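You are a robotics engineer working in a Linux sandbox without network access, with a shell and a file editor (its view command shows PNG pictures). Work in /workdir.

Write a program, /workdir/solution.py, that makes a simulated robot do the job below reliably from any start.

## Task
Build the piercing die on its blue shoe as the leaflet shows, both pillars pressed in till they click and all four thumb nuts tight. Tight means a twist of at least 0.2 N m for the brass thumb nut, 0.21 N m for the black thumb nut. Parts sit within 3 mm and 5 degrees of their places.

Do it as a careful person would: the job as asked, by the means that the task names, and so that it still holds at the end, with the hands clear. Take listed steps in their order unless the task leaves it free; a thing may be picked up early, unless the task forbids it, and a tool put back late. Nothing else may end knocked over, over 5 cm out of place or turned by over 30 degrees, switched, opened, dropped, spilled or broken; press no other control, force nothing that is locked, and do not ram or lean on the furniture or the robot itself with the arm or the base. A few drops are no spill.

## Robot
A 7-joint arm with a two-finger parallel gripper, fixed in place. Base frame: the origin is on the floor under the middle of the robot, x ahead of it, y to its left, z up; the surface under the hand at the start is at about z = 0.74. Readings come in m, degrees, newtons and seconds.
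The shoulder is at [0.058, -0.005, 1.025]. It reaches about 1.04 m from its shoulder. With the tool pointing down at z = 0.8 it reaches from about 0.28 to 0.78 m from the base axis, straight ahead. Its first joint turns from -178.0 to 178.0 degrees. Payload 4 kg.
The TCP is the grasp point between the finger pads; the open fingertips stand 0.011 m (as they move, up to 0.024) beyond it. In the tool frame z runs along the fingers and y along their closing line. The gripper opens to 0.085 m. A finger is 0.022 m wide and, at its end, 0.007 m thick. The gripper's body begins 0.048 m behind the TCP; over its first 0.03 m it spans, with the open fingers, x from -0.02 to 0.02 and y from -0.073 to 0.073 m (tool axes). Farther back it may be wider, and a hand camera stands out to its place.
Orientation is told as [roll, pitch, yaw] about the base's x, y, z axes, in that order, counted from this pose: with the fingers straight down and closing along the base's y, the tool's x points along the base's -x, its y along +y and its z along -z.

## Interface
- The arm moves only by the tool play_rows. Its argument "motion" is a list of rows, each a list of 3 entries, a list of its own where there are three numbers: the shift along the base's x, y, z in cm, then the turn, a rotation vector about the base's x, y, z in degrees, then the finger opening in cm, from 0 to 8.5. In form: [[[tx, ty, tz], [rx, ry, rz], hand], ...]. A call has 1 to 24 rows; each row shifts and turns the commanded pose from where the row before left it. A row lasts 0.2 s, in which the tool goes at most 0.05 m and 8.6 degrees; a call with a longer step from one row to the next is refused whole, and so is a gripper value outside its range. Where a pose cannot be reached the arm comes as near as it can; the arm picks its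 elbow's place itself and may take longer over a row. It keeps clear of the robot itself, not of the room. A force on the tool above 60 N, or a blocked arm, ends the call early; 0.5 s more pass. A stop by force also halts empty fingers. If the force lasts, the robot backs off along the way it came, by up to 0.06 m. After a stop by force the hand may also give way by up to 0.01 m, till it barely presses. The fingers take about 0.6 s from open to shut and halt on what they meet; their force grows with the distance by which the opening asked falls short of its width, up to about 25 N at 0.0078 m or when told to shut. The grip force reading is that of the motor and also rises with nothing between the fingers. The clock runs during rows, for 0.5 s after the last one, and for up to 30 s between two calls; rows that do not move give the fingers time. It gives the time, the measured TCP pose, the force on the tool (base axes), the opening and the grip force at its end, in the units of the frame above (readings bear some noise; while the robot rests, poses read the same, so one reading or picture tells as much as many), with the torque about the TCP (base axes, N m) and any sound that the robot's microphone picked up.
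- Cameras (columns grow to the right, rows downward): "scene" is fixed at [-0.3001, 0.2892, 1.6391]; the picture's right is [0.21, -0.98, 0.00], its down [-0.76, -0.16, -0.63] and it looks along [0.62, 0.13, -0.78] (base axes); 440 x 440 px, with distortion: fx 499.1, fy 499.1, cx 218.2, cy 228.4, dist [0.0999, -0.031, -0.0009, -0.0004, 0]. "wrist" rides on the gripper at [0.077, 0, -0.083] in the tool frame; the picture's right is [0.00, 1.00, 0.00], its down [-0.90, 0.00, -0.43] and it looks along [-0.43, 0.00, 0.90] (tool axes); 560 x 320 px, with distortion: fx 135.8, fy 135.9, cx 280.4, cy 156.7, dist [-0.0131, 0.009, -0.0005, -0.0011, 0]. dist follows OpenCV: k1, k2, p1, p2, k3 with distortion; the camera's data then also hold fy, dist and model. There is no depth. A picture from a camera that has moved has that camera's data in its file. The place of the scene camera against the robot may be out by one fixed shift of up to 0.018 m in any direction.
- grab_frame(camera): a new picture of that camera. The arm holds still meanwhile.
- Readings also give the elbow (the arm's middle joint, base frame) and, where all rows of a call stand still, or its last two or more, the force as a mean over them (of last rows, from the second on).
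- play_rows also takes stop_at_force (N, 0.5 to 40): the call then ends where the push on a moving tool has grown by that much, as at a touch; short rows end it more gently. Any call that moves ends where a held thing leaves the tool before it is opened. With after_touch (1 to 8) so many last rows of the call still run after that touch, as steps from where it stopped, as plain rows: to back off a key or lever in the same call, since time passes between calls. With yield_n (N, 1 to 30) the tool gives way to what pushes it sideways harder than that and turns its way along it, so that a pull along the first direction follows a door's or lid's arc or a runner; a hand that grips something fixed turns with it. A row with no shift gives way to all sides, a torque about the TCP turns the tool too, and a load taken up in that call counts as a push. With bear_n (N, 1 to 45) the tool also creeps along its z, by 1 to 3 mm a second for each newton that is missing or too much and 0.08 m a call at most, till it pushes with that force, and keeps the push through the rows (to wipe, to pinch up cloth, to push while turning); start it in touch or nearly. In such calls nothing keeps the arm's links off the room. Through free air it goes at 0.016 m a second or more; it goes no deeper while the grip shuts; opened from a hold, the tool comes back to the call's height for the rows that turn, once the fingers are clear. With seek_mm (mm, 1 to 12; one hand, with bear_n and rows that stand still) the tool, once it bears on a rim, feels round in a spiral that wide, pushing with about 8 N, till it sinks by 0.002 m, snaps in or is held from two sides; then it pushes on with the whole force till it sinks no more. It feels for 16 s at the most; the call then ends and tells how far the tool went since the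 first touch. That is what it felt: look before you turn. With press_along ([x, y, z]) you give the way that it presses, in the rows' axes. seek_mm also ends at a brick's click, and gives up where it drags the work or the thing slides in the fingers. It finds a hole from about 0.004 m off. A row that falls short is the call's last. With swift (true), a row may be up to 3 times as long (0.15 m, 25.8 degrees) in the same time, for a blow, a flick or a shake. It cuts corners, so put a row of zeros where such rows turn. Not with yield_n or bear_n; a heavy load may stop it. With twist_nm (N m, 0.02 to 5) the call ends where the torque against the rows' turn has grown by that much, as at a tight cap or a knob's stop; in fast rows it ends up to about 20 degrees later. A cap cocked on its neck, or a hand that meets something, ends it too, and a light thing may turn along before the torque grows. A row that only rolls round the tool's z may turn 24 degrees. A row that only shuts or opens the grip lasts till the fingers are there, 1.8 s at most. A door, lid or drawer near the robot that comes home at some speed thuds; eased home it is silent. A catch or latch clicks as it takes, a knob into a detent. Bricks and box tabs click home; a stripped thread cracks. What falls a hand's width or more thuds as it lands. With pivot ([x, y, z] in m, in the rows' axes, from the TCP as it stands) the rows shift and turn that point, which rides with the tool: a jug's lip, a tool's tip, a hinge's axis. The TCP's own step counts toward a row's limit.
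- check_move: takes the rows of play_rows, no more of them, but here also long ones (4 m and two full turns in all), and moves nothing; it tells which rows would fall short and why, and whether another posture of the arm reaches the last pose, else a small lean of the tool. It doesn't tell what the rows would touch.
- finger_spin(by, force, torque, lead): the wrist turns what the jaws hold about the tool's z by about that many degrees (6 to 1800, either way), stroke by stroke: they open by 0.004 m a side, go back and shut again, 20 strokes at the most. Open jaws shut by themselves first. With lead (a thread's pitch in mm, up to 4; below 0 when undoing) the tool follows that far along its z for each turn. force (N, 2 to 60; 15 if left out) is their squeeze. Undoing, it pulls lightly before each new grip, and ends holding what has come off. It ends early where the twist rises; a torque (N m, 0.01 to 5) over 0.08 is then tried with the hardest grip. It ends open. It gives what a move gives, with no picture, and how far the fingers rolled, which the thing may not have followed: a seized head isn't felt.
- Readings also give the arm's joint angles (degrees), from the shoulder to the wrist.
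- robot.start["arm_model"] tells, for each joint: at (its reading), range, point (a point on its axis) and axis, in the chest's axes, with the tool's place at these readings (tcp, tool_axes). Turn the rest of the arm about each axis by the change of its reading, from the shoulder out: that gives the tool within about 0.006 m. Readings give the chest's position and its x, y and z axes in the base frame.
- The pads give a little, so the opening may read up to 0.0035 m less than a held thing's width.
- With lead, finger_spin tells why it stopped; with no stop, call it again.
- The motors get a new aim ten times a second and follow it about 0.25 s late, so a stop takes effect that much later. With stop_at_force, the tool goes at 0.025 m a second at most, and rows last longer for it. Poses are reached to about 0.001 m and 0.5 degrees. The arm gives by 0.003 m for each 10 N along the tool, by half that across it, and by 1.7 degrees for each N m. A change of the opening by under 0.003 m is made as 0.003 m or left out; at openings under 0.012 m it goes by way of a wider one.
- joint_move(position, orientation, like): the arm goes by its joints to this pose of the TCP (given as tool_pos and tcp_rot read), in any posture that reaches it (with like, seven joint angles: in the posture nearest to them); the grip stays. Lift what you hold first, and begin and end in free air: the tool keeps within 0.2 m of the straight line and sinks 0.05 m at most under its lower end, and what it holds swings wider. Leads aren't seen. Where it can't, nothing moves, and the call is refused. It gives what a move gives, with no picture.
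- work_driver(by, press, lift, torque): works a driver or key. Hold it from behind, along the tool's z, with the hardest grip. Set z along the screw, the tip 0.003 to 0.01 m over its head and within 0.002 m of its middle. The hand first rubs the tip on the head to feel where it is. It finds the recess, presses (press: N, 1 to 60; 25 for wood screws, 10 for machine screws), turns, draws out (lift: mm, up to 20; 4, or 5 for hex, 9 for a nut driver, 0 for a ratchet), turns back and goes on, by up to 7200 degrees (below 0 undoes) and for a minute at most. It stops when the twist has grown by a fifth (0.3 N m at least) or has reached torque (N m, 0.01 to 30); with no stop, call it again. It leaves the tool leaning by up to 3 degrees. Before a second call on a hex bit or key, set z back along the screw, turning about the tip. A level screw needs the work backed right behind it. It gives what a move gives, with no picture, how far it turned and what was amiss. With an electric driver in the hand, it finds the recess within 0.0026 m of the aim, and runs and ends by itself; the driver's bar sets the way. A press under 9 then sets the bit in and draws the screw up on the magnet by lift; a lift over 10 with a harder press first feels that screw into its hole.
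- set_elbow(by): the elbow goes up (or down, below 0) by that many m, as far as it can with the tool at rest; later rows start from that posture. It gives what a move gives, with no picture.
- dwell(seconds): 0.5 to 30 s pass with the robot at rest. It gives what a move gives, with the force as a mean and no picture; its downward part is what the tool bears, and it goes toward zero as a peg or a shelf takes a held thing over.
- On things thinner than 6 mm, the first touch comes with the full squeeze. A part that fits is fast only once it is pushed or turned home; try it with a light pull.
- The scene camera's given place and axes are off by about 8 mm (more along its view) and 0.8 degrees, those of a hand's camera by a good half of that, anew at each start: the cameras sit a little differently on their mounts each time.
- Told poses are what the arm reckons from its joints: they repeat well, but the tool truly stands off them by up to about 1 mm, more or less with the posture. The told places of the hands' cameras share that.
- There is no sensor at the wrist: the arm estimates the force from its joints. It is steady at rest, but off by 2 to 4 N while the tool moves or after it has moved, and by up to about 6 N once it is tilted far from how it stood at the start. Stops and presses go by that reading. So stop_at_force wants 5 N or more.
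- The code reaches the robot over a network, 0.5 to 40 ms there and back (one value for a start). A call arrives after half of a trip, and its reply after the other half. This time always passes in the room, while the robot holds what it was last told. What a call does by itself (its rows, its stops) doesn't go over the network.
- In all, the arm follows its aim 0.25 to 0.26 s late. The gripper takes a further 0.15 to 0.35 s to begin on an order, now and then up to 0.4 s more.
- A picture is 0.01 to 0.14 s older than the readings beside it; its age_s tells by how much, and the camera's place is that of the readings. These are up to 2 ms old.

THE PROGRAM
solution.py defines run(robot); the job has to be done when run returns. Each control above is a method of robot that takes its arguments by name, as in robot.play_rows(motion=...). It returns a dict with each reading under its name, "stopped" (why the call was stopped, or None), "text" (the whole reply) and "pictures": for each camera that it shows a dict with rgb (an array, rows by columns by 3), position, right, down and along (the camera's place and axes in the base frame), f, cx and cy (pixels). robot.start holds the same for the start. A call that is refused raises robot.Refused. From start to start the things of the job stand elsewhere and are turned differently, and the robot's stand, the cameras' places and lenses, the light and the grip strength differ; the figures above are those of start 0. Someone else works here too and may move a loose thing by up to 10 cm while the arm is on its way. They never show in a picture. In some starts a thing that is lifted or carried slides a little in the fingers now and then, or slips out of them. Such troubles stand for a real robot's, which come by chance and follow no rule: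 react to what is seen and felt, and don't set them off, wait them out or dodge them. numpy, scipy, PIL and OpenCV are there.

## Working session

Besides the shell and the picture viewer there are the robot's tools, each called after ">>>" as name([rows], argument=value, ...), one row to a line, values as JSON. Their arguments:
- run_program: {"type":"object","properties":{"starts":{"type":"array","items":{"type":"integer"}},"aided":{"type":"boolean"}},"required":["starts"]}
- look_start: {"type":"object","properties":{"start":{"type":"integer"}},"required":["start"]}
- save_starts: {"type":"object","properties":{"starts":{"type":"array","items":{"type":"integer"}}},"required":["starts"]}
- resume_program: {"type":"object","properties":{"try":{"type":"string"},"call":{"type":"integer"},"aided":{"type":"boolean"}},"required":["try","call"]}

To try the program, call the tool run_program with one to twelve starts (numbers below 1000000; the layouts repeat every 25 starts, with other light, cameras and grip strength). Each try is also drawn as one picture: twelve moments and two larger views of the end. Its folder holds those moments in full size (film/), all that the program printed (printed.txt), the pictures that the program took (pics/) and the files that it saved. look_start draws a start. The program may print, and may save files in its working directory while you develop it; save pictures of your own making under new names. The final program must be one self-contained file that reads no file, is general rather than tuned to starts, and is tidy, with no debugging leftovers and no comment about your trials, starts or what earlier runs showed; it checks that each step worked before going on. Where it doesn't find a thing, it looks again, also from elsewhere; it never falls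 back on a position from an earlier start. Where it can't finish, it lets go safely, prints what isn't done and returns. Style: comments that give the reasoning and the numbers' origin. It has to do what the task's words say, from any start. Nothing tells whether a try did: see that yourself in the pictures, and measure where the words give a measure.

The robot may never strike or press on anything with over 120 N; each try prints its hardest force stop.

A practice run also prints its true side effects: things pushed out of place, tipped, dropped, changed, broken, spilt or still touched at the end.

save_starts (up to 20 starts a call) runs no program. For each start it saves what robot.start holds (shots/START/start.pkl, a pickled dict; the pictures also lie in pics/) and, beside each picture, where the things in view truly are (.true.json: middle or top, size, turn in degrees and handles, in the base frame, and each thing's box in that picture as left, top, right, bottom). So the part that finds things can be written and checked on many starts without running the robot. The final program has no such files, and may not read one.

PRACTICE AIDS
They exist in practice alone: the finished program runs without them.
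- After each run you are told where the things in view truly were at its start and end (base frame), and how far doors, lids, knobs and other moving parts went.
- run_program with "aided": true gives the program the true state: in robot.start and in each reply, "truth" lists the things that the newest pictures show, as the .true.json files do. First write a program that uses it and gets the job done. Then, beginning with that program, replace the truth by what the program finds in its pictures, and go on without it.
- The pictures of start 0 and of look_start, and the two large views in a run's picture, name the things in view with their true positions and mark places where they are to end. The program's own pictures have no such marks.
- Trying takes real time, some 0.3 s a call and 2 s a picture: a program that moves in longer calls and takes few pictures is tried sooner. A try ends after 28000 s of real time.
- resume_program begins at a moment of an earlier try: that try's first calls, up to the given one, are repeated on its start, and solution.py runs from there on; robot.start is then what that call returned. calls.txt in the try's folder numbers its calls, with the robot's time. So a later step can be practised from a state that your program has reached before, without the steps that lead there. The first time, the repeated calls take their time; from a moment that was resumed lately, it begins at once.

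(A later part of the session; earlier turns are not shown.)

View /tmp/sheets/043_start127.png

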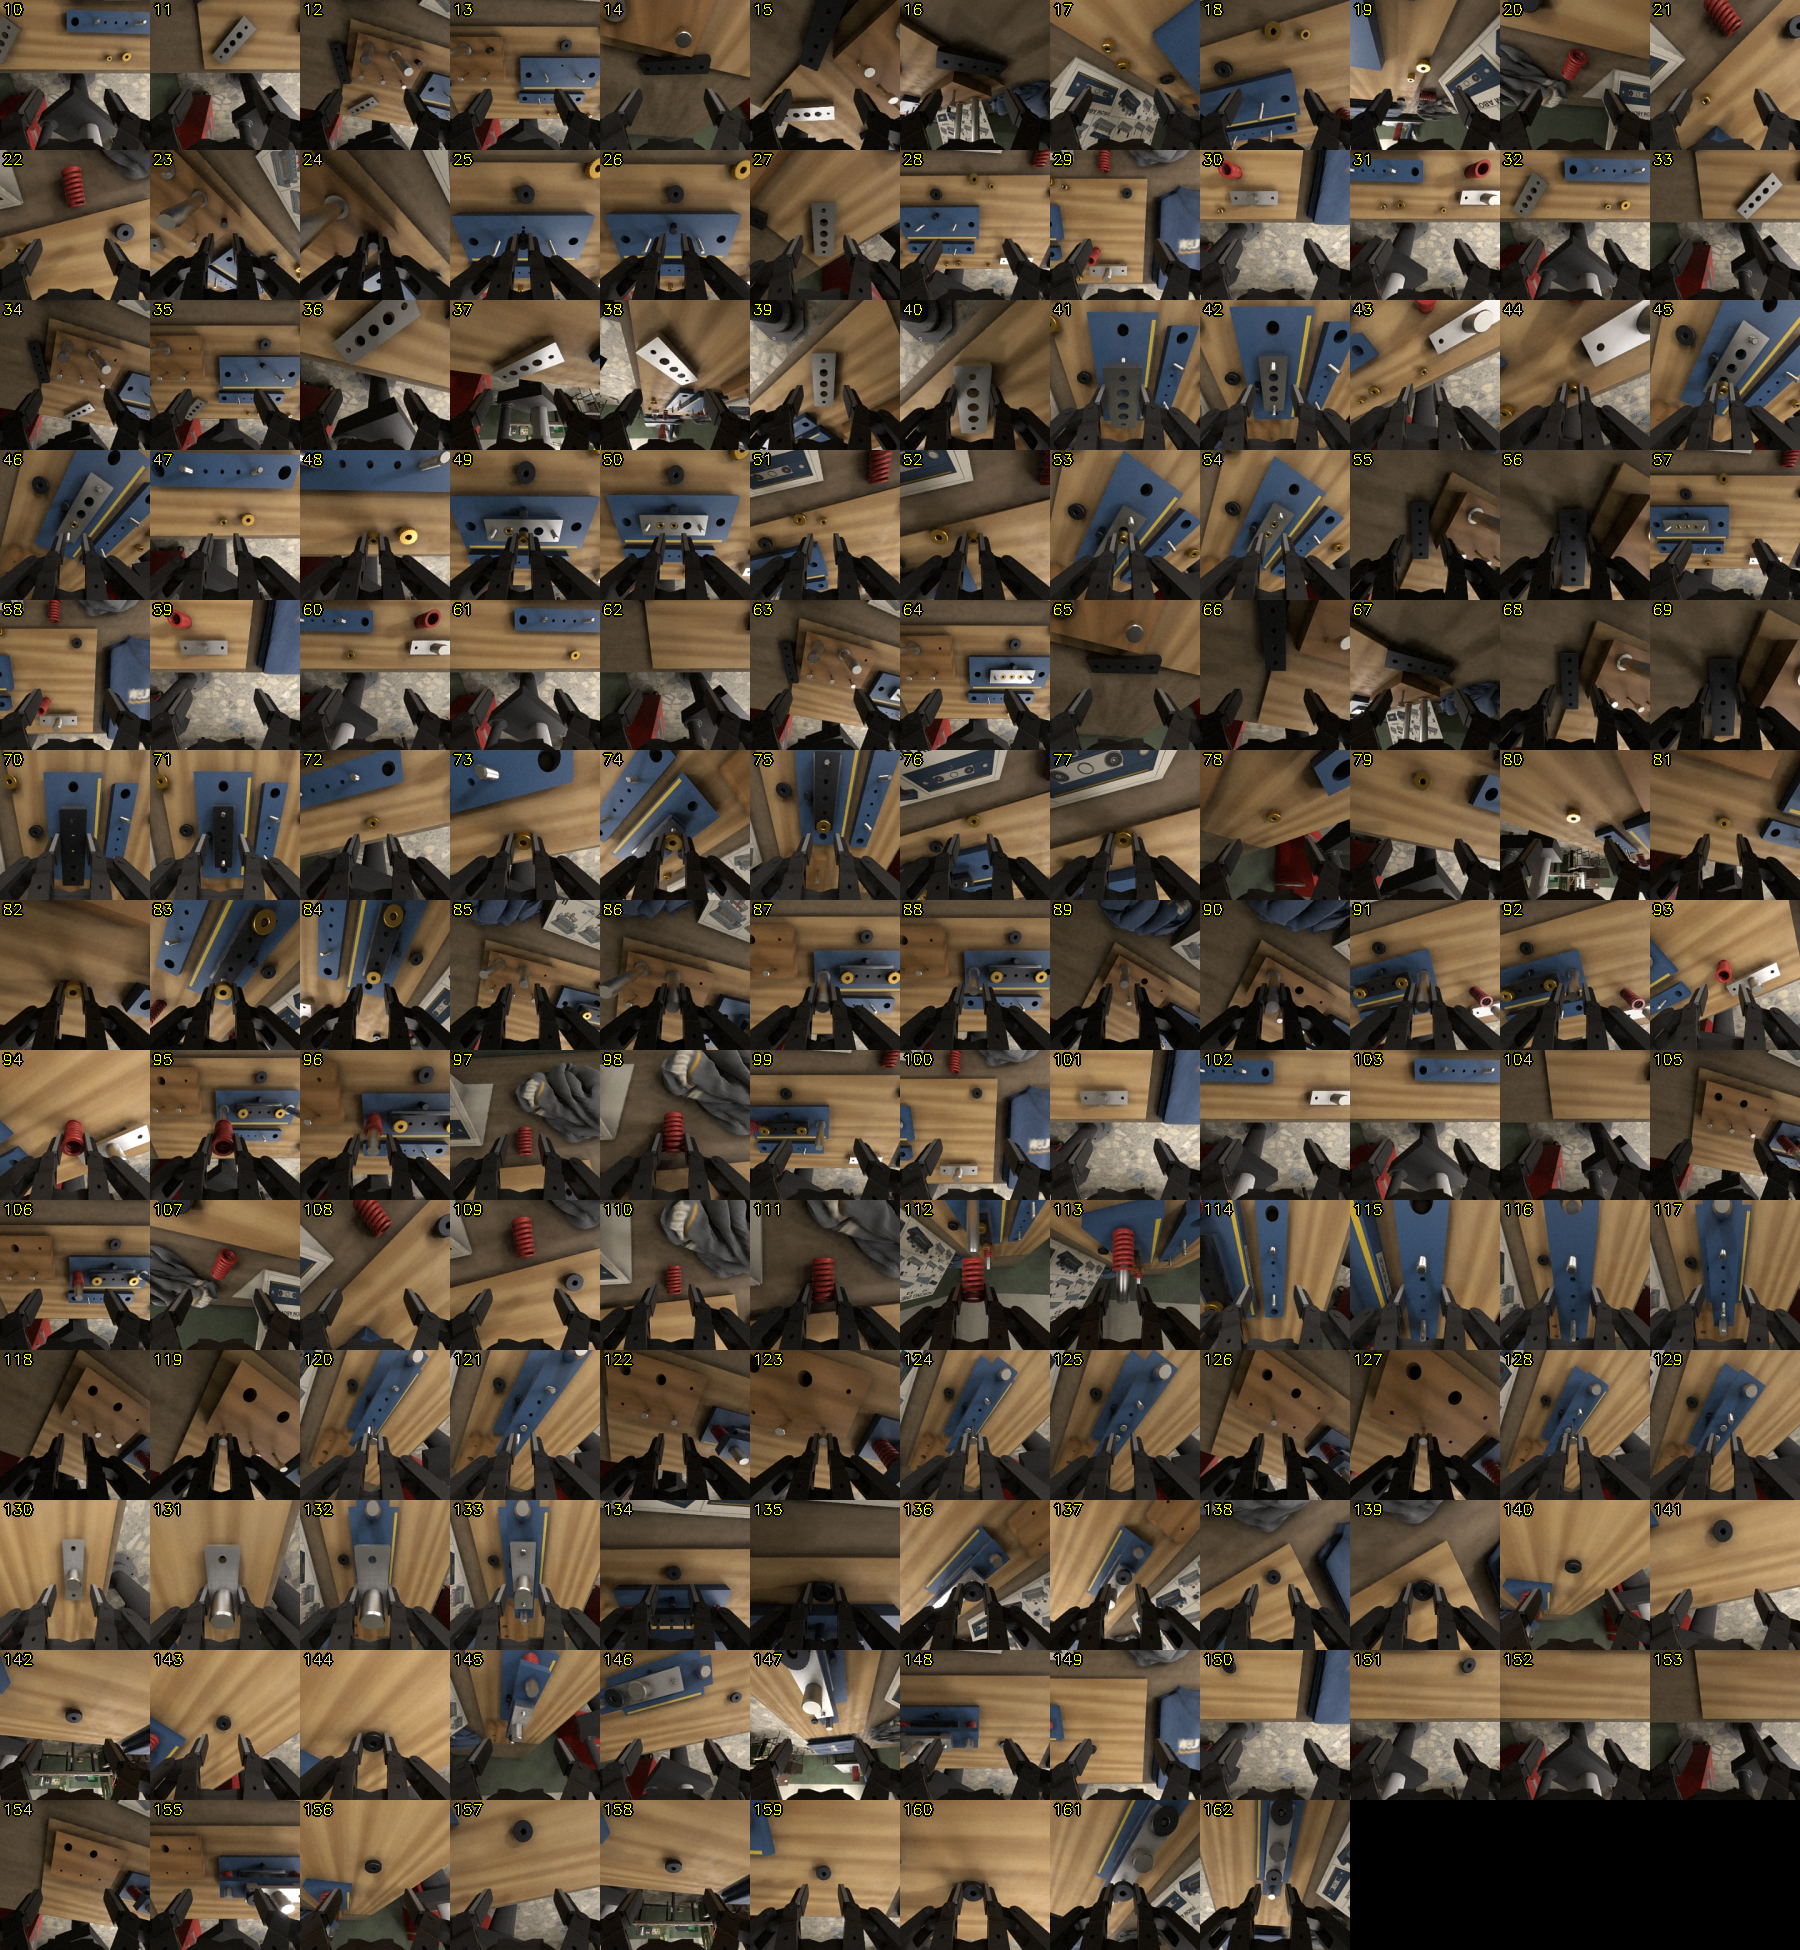

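View /tmp/sheets/043_start129.png

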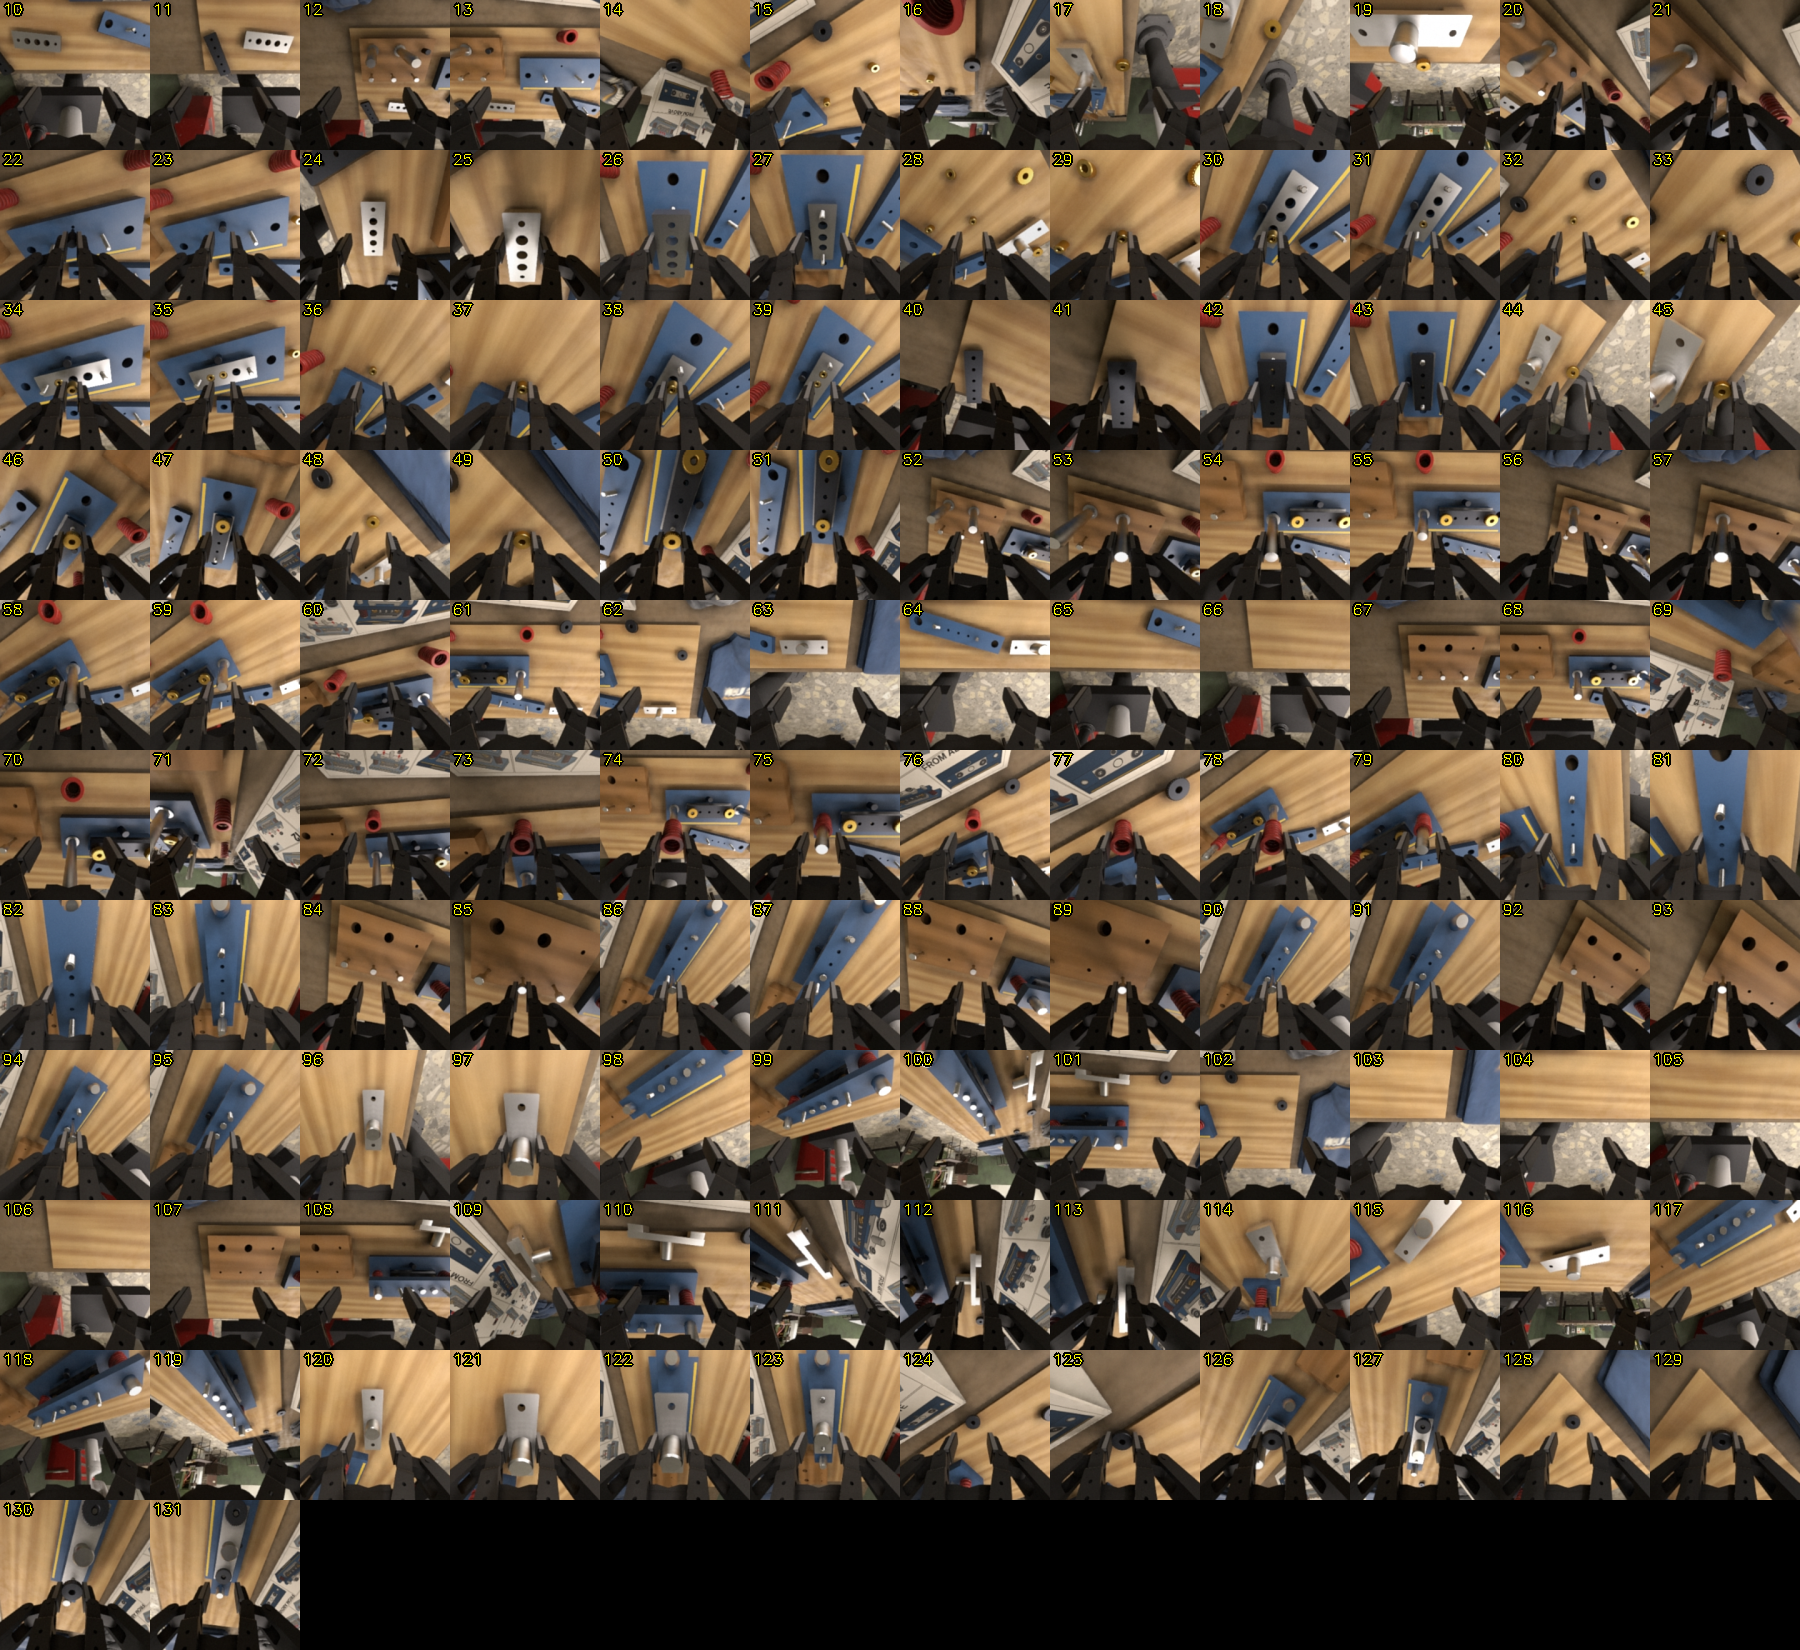

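View /tmp/sheets/043_start125.png

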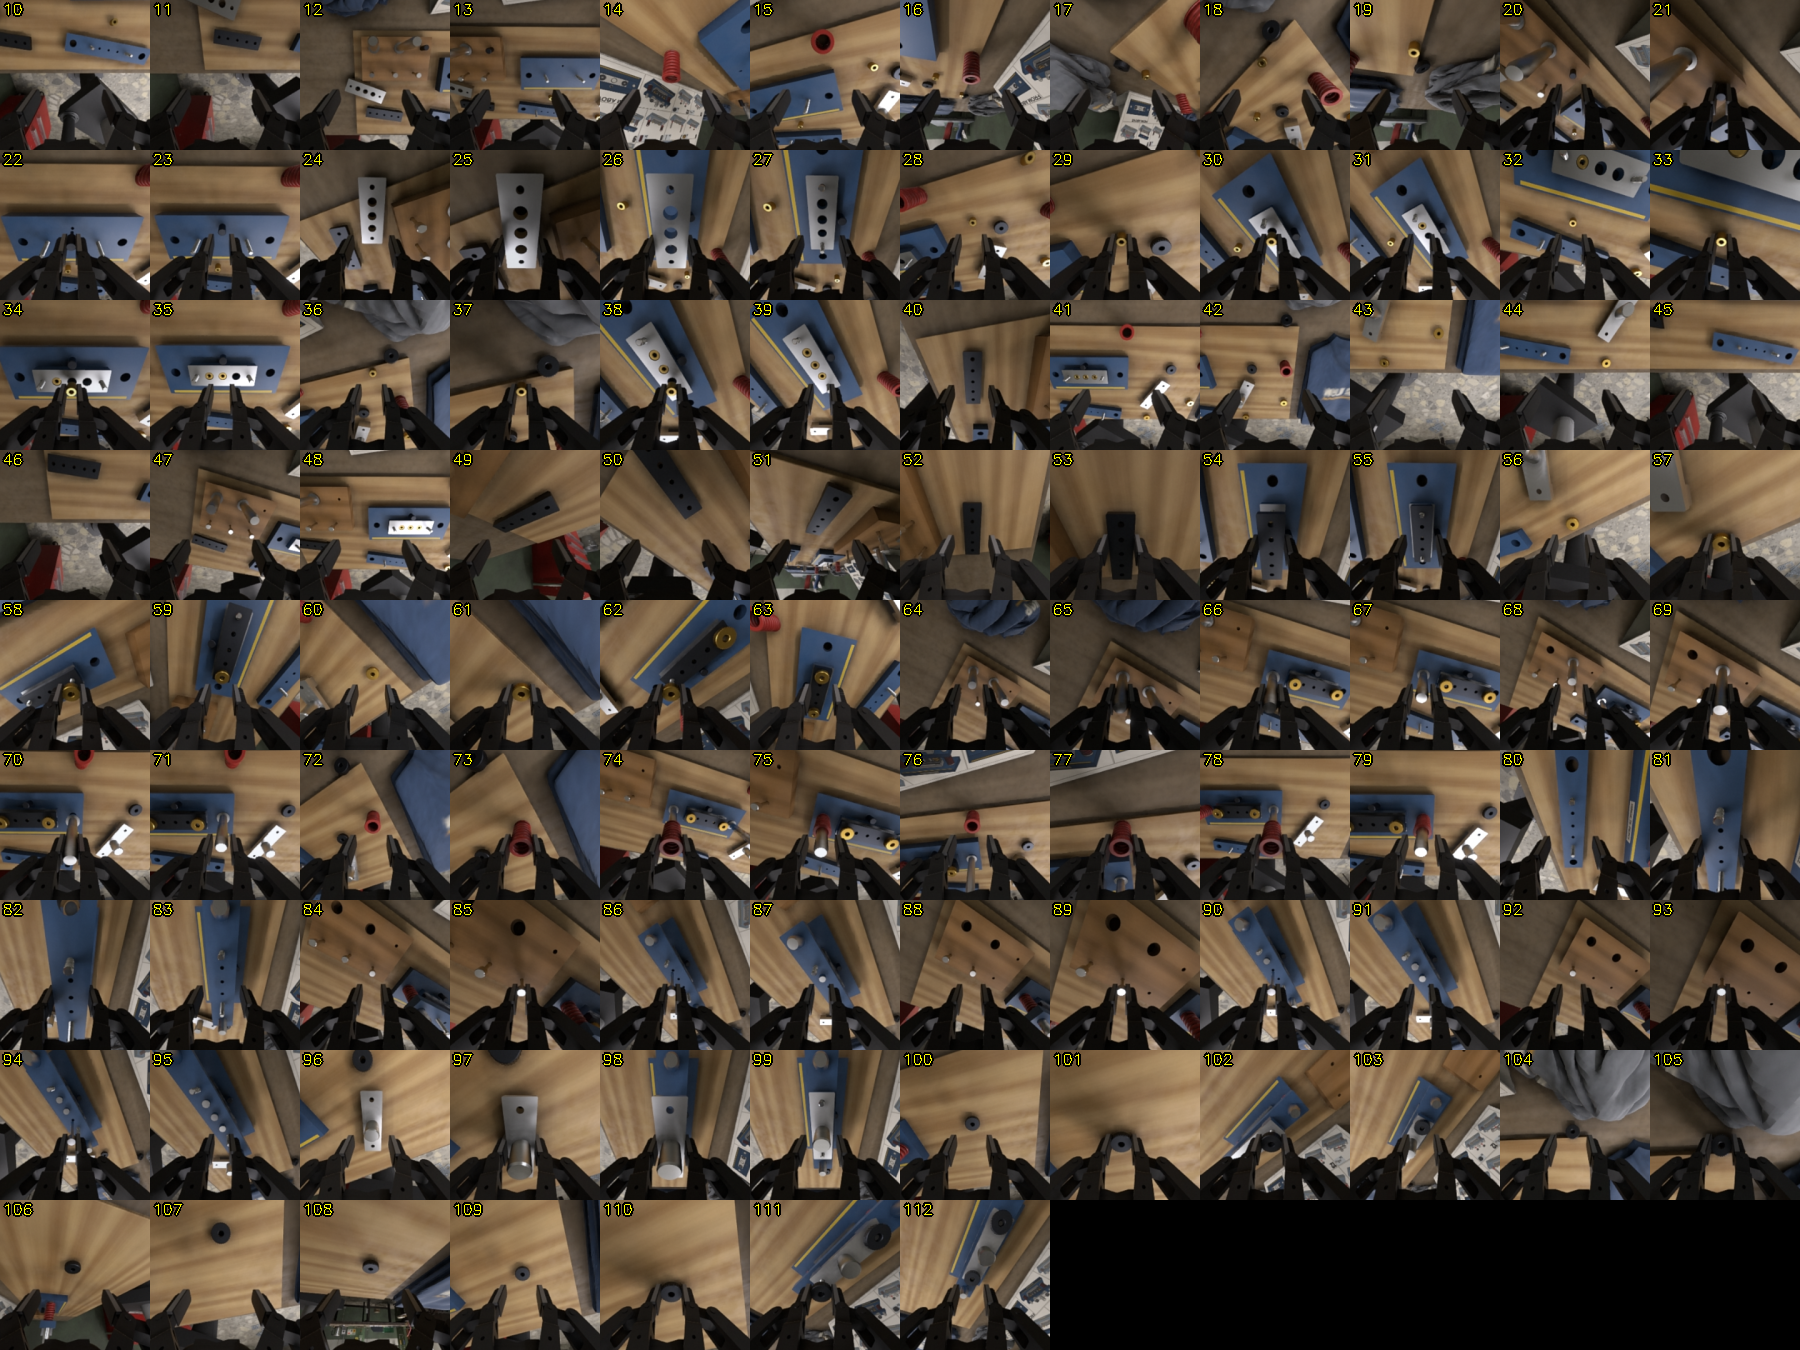

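View /tmp/sheets/044_start133.png

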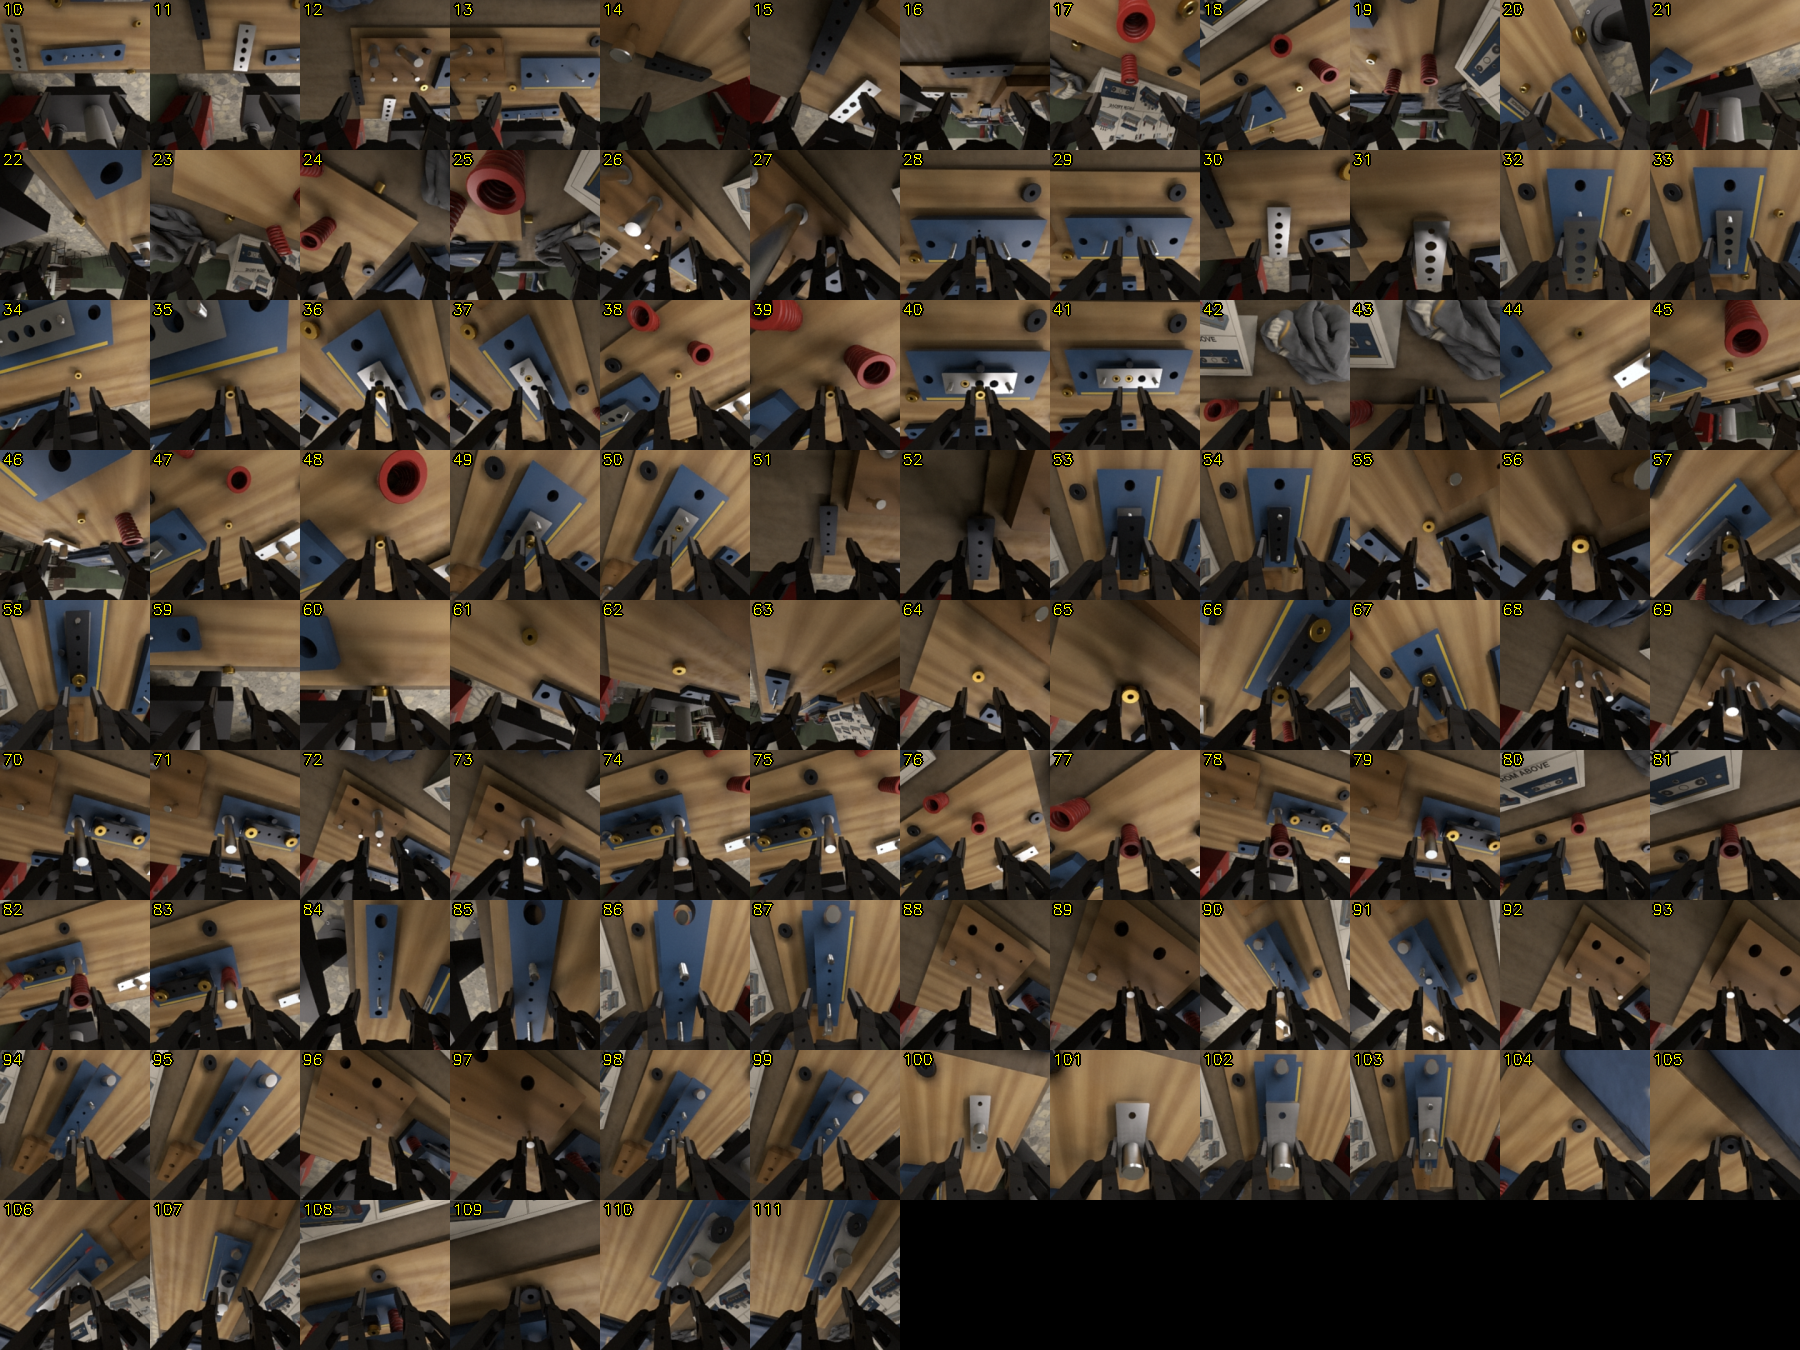

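View /tmp/sheets/044_start131.png

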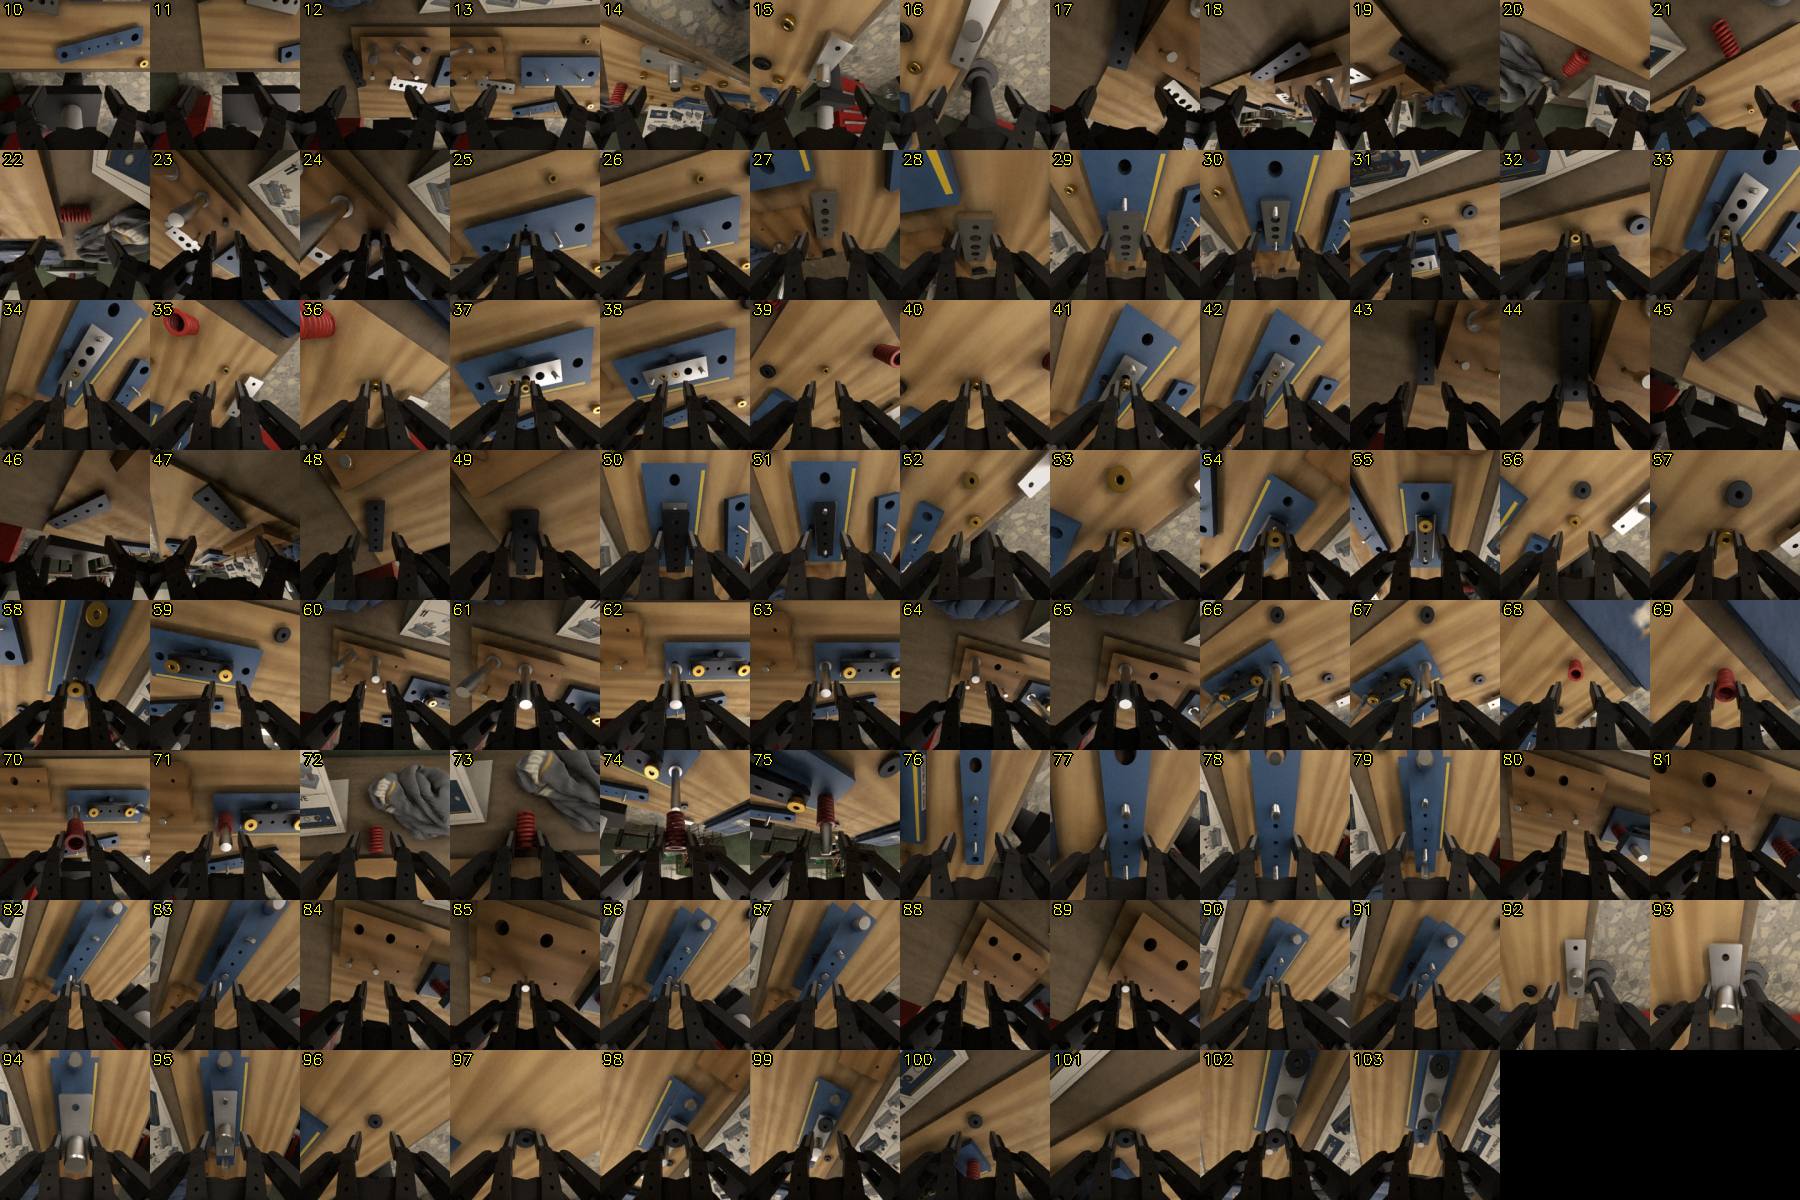

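View /tmp/sheets/043_start126.png

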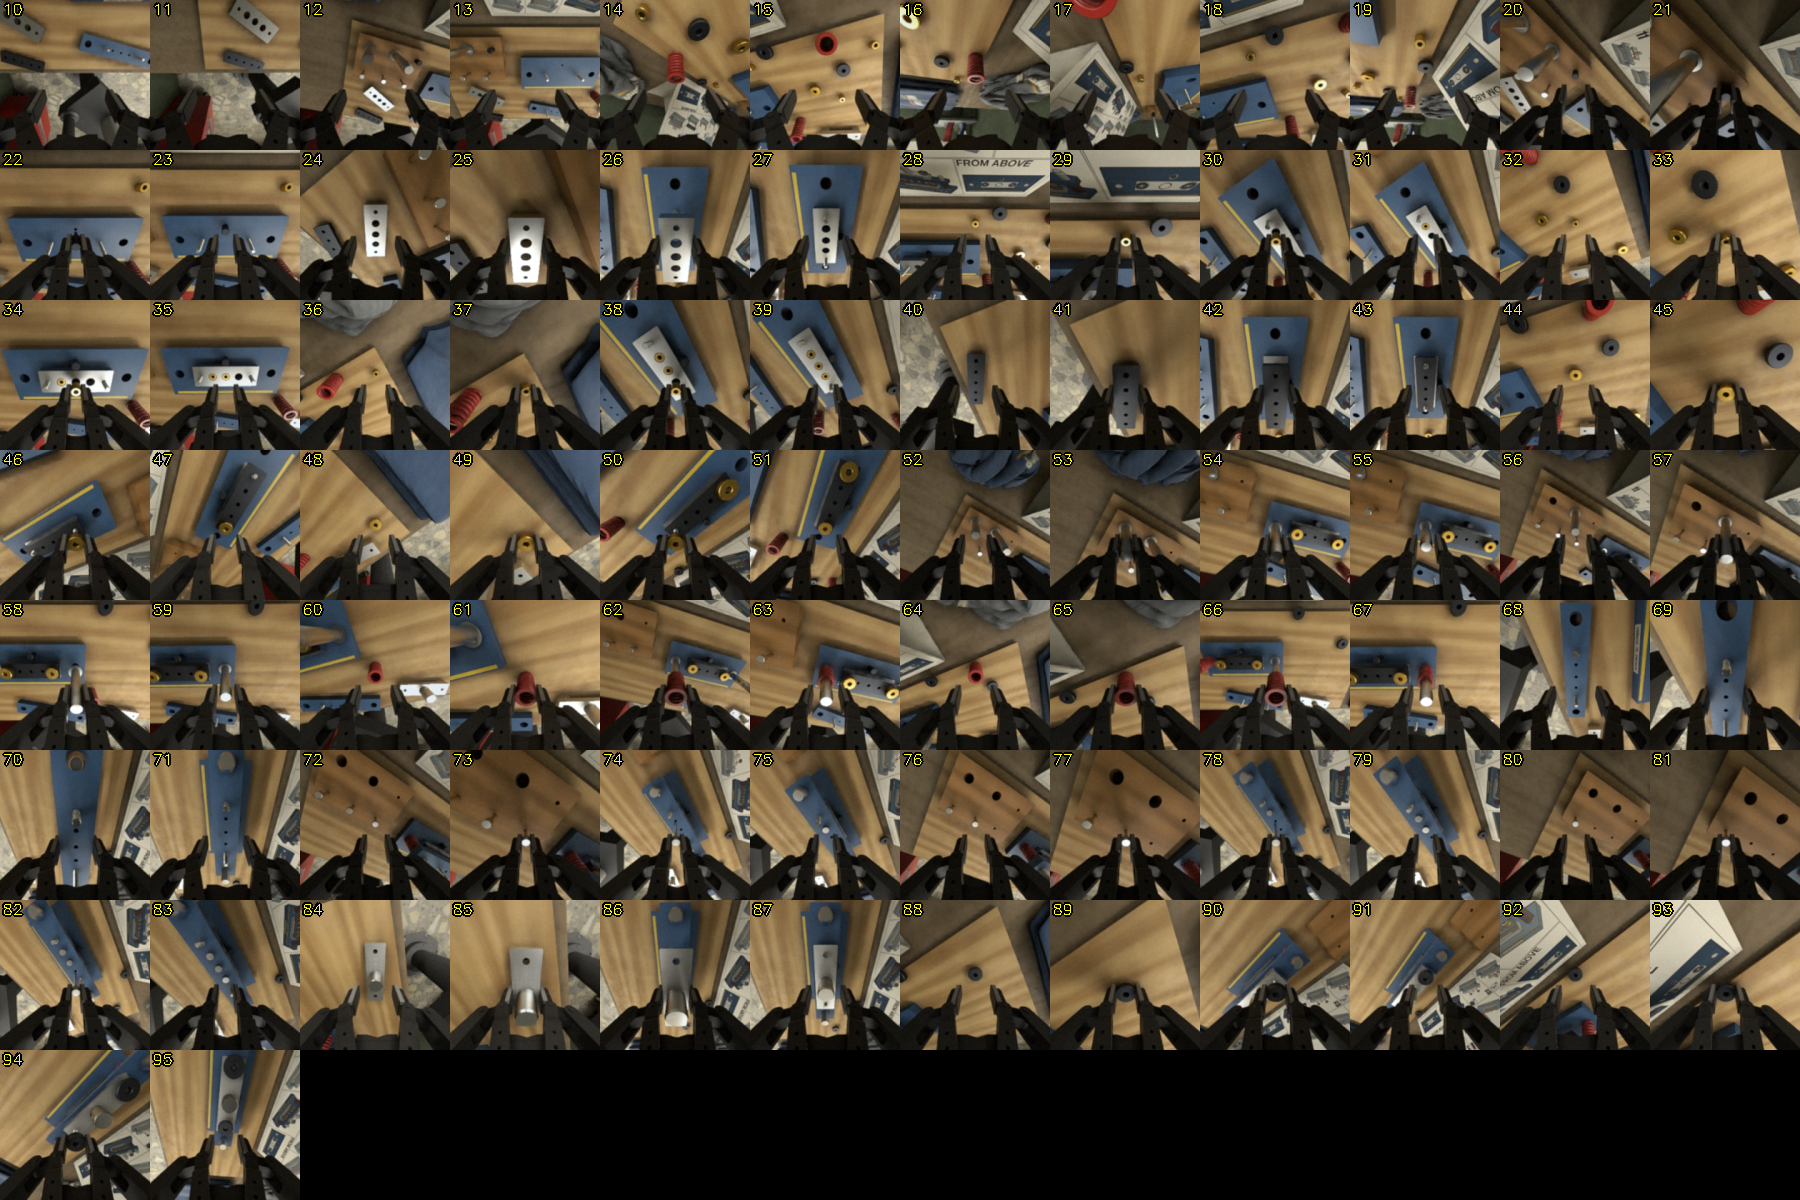

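View /tmp/sheets/043_start128.png

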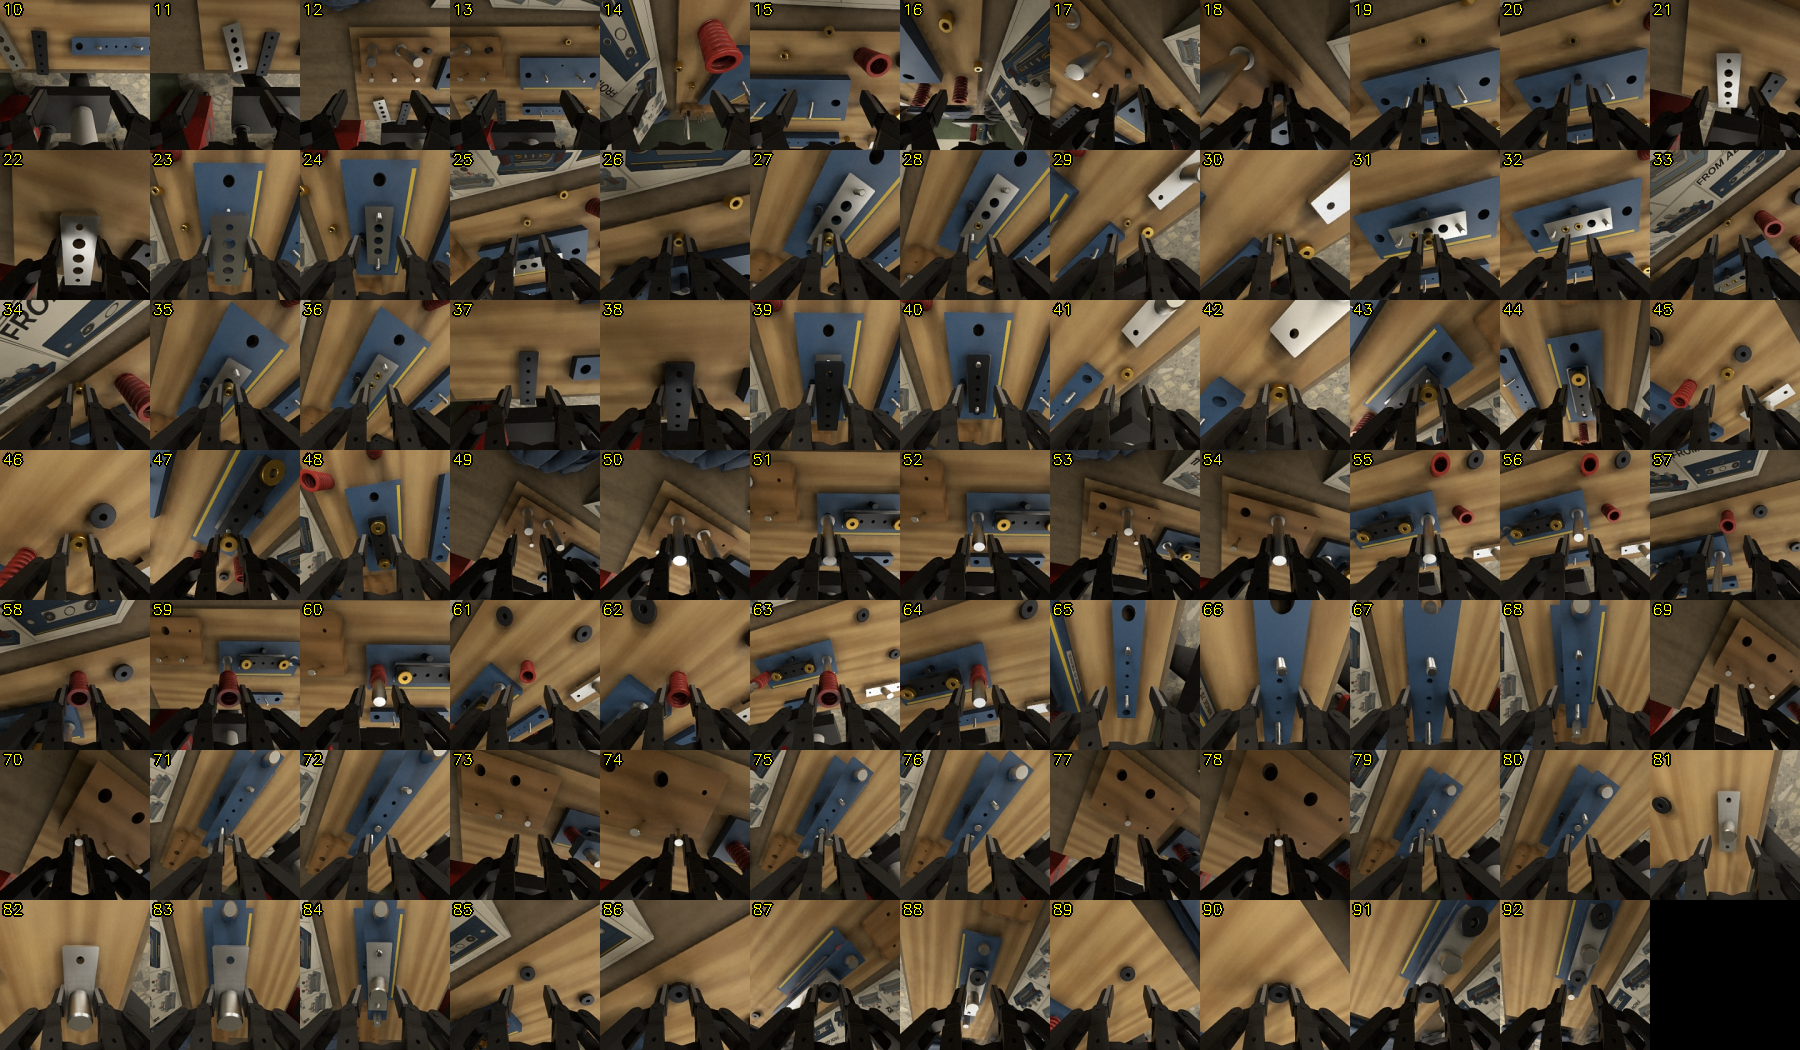

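```bash
cd /workdir; cmp solution.py dev/final_042.py && cmp solution.py runs/044_start134/solution.py && echo same; grep -n -E "DEBUG|open\(|truth|pickle|import " solution.py
```

```text
same
10:import contextlib
11:import copy
12:import dataclasses
13:import functools
14:import itertools
16:import cv2
17:import numpy as np
18:from scipy import ndimage
19:from scipy.optimize import least_squares
20:from scipy.spatial.transform import Rotation
```

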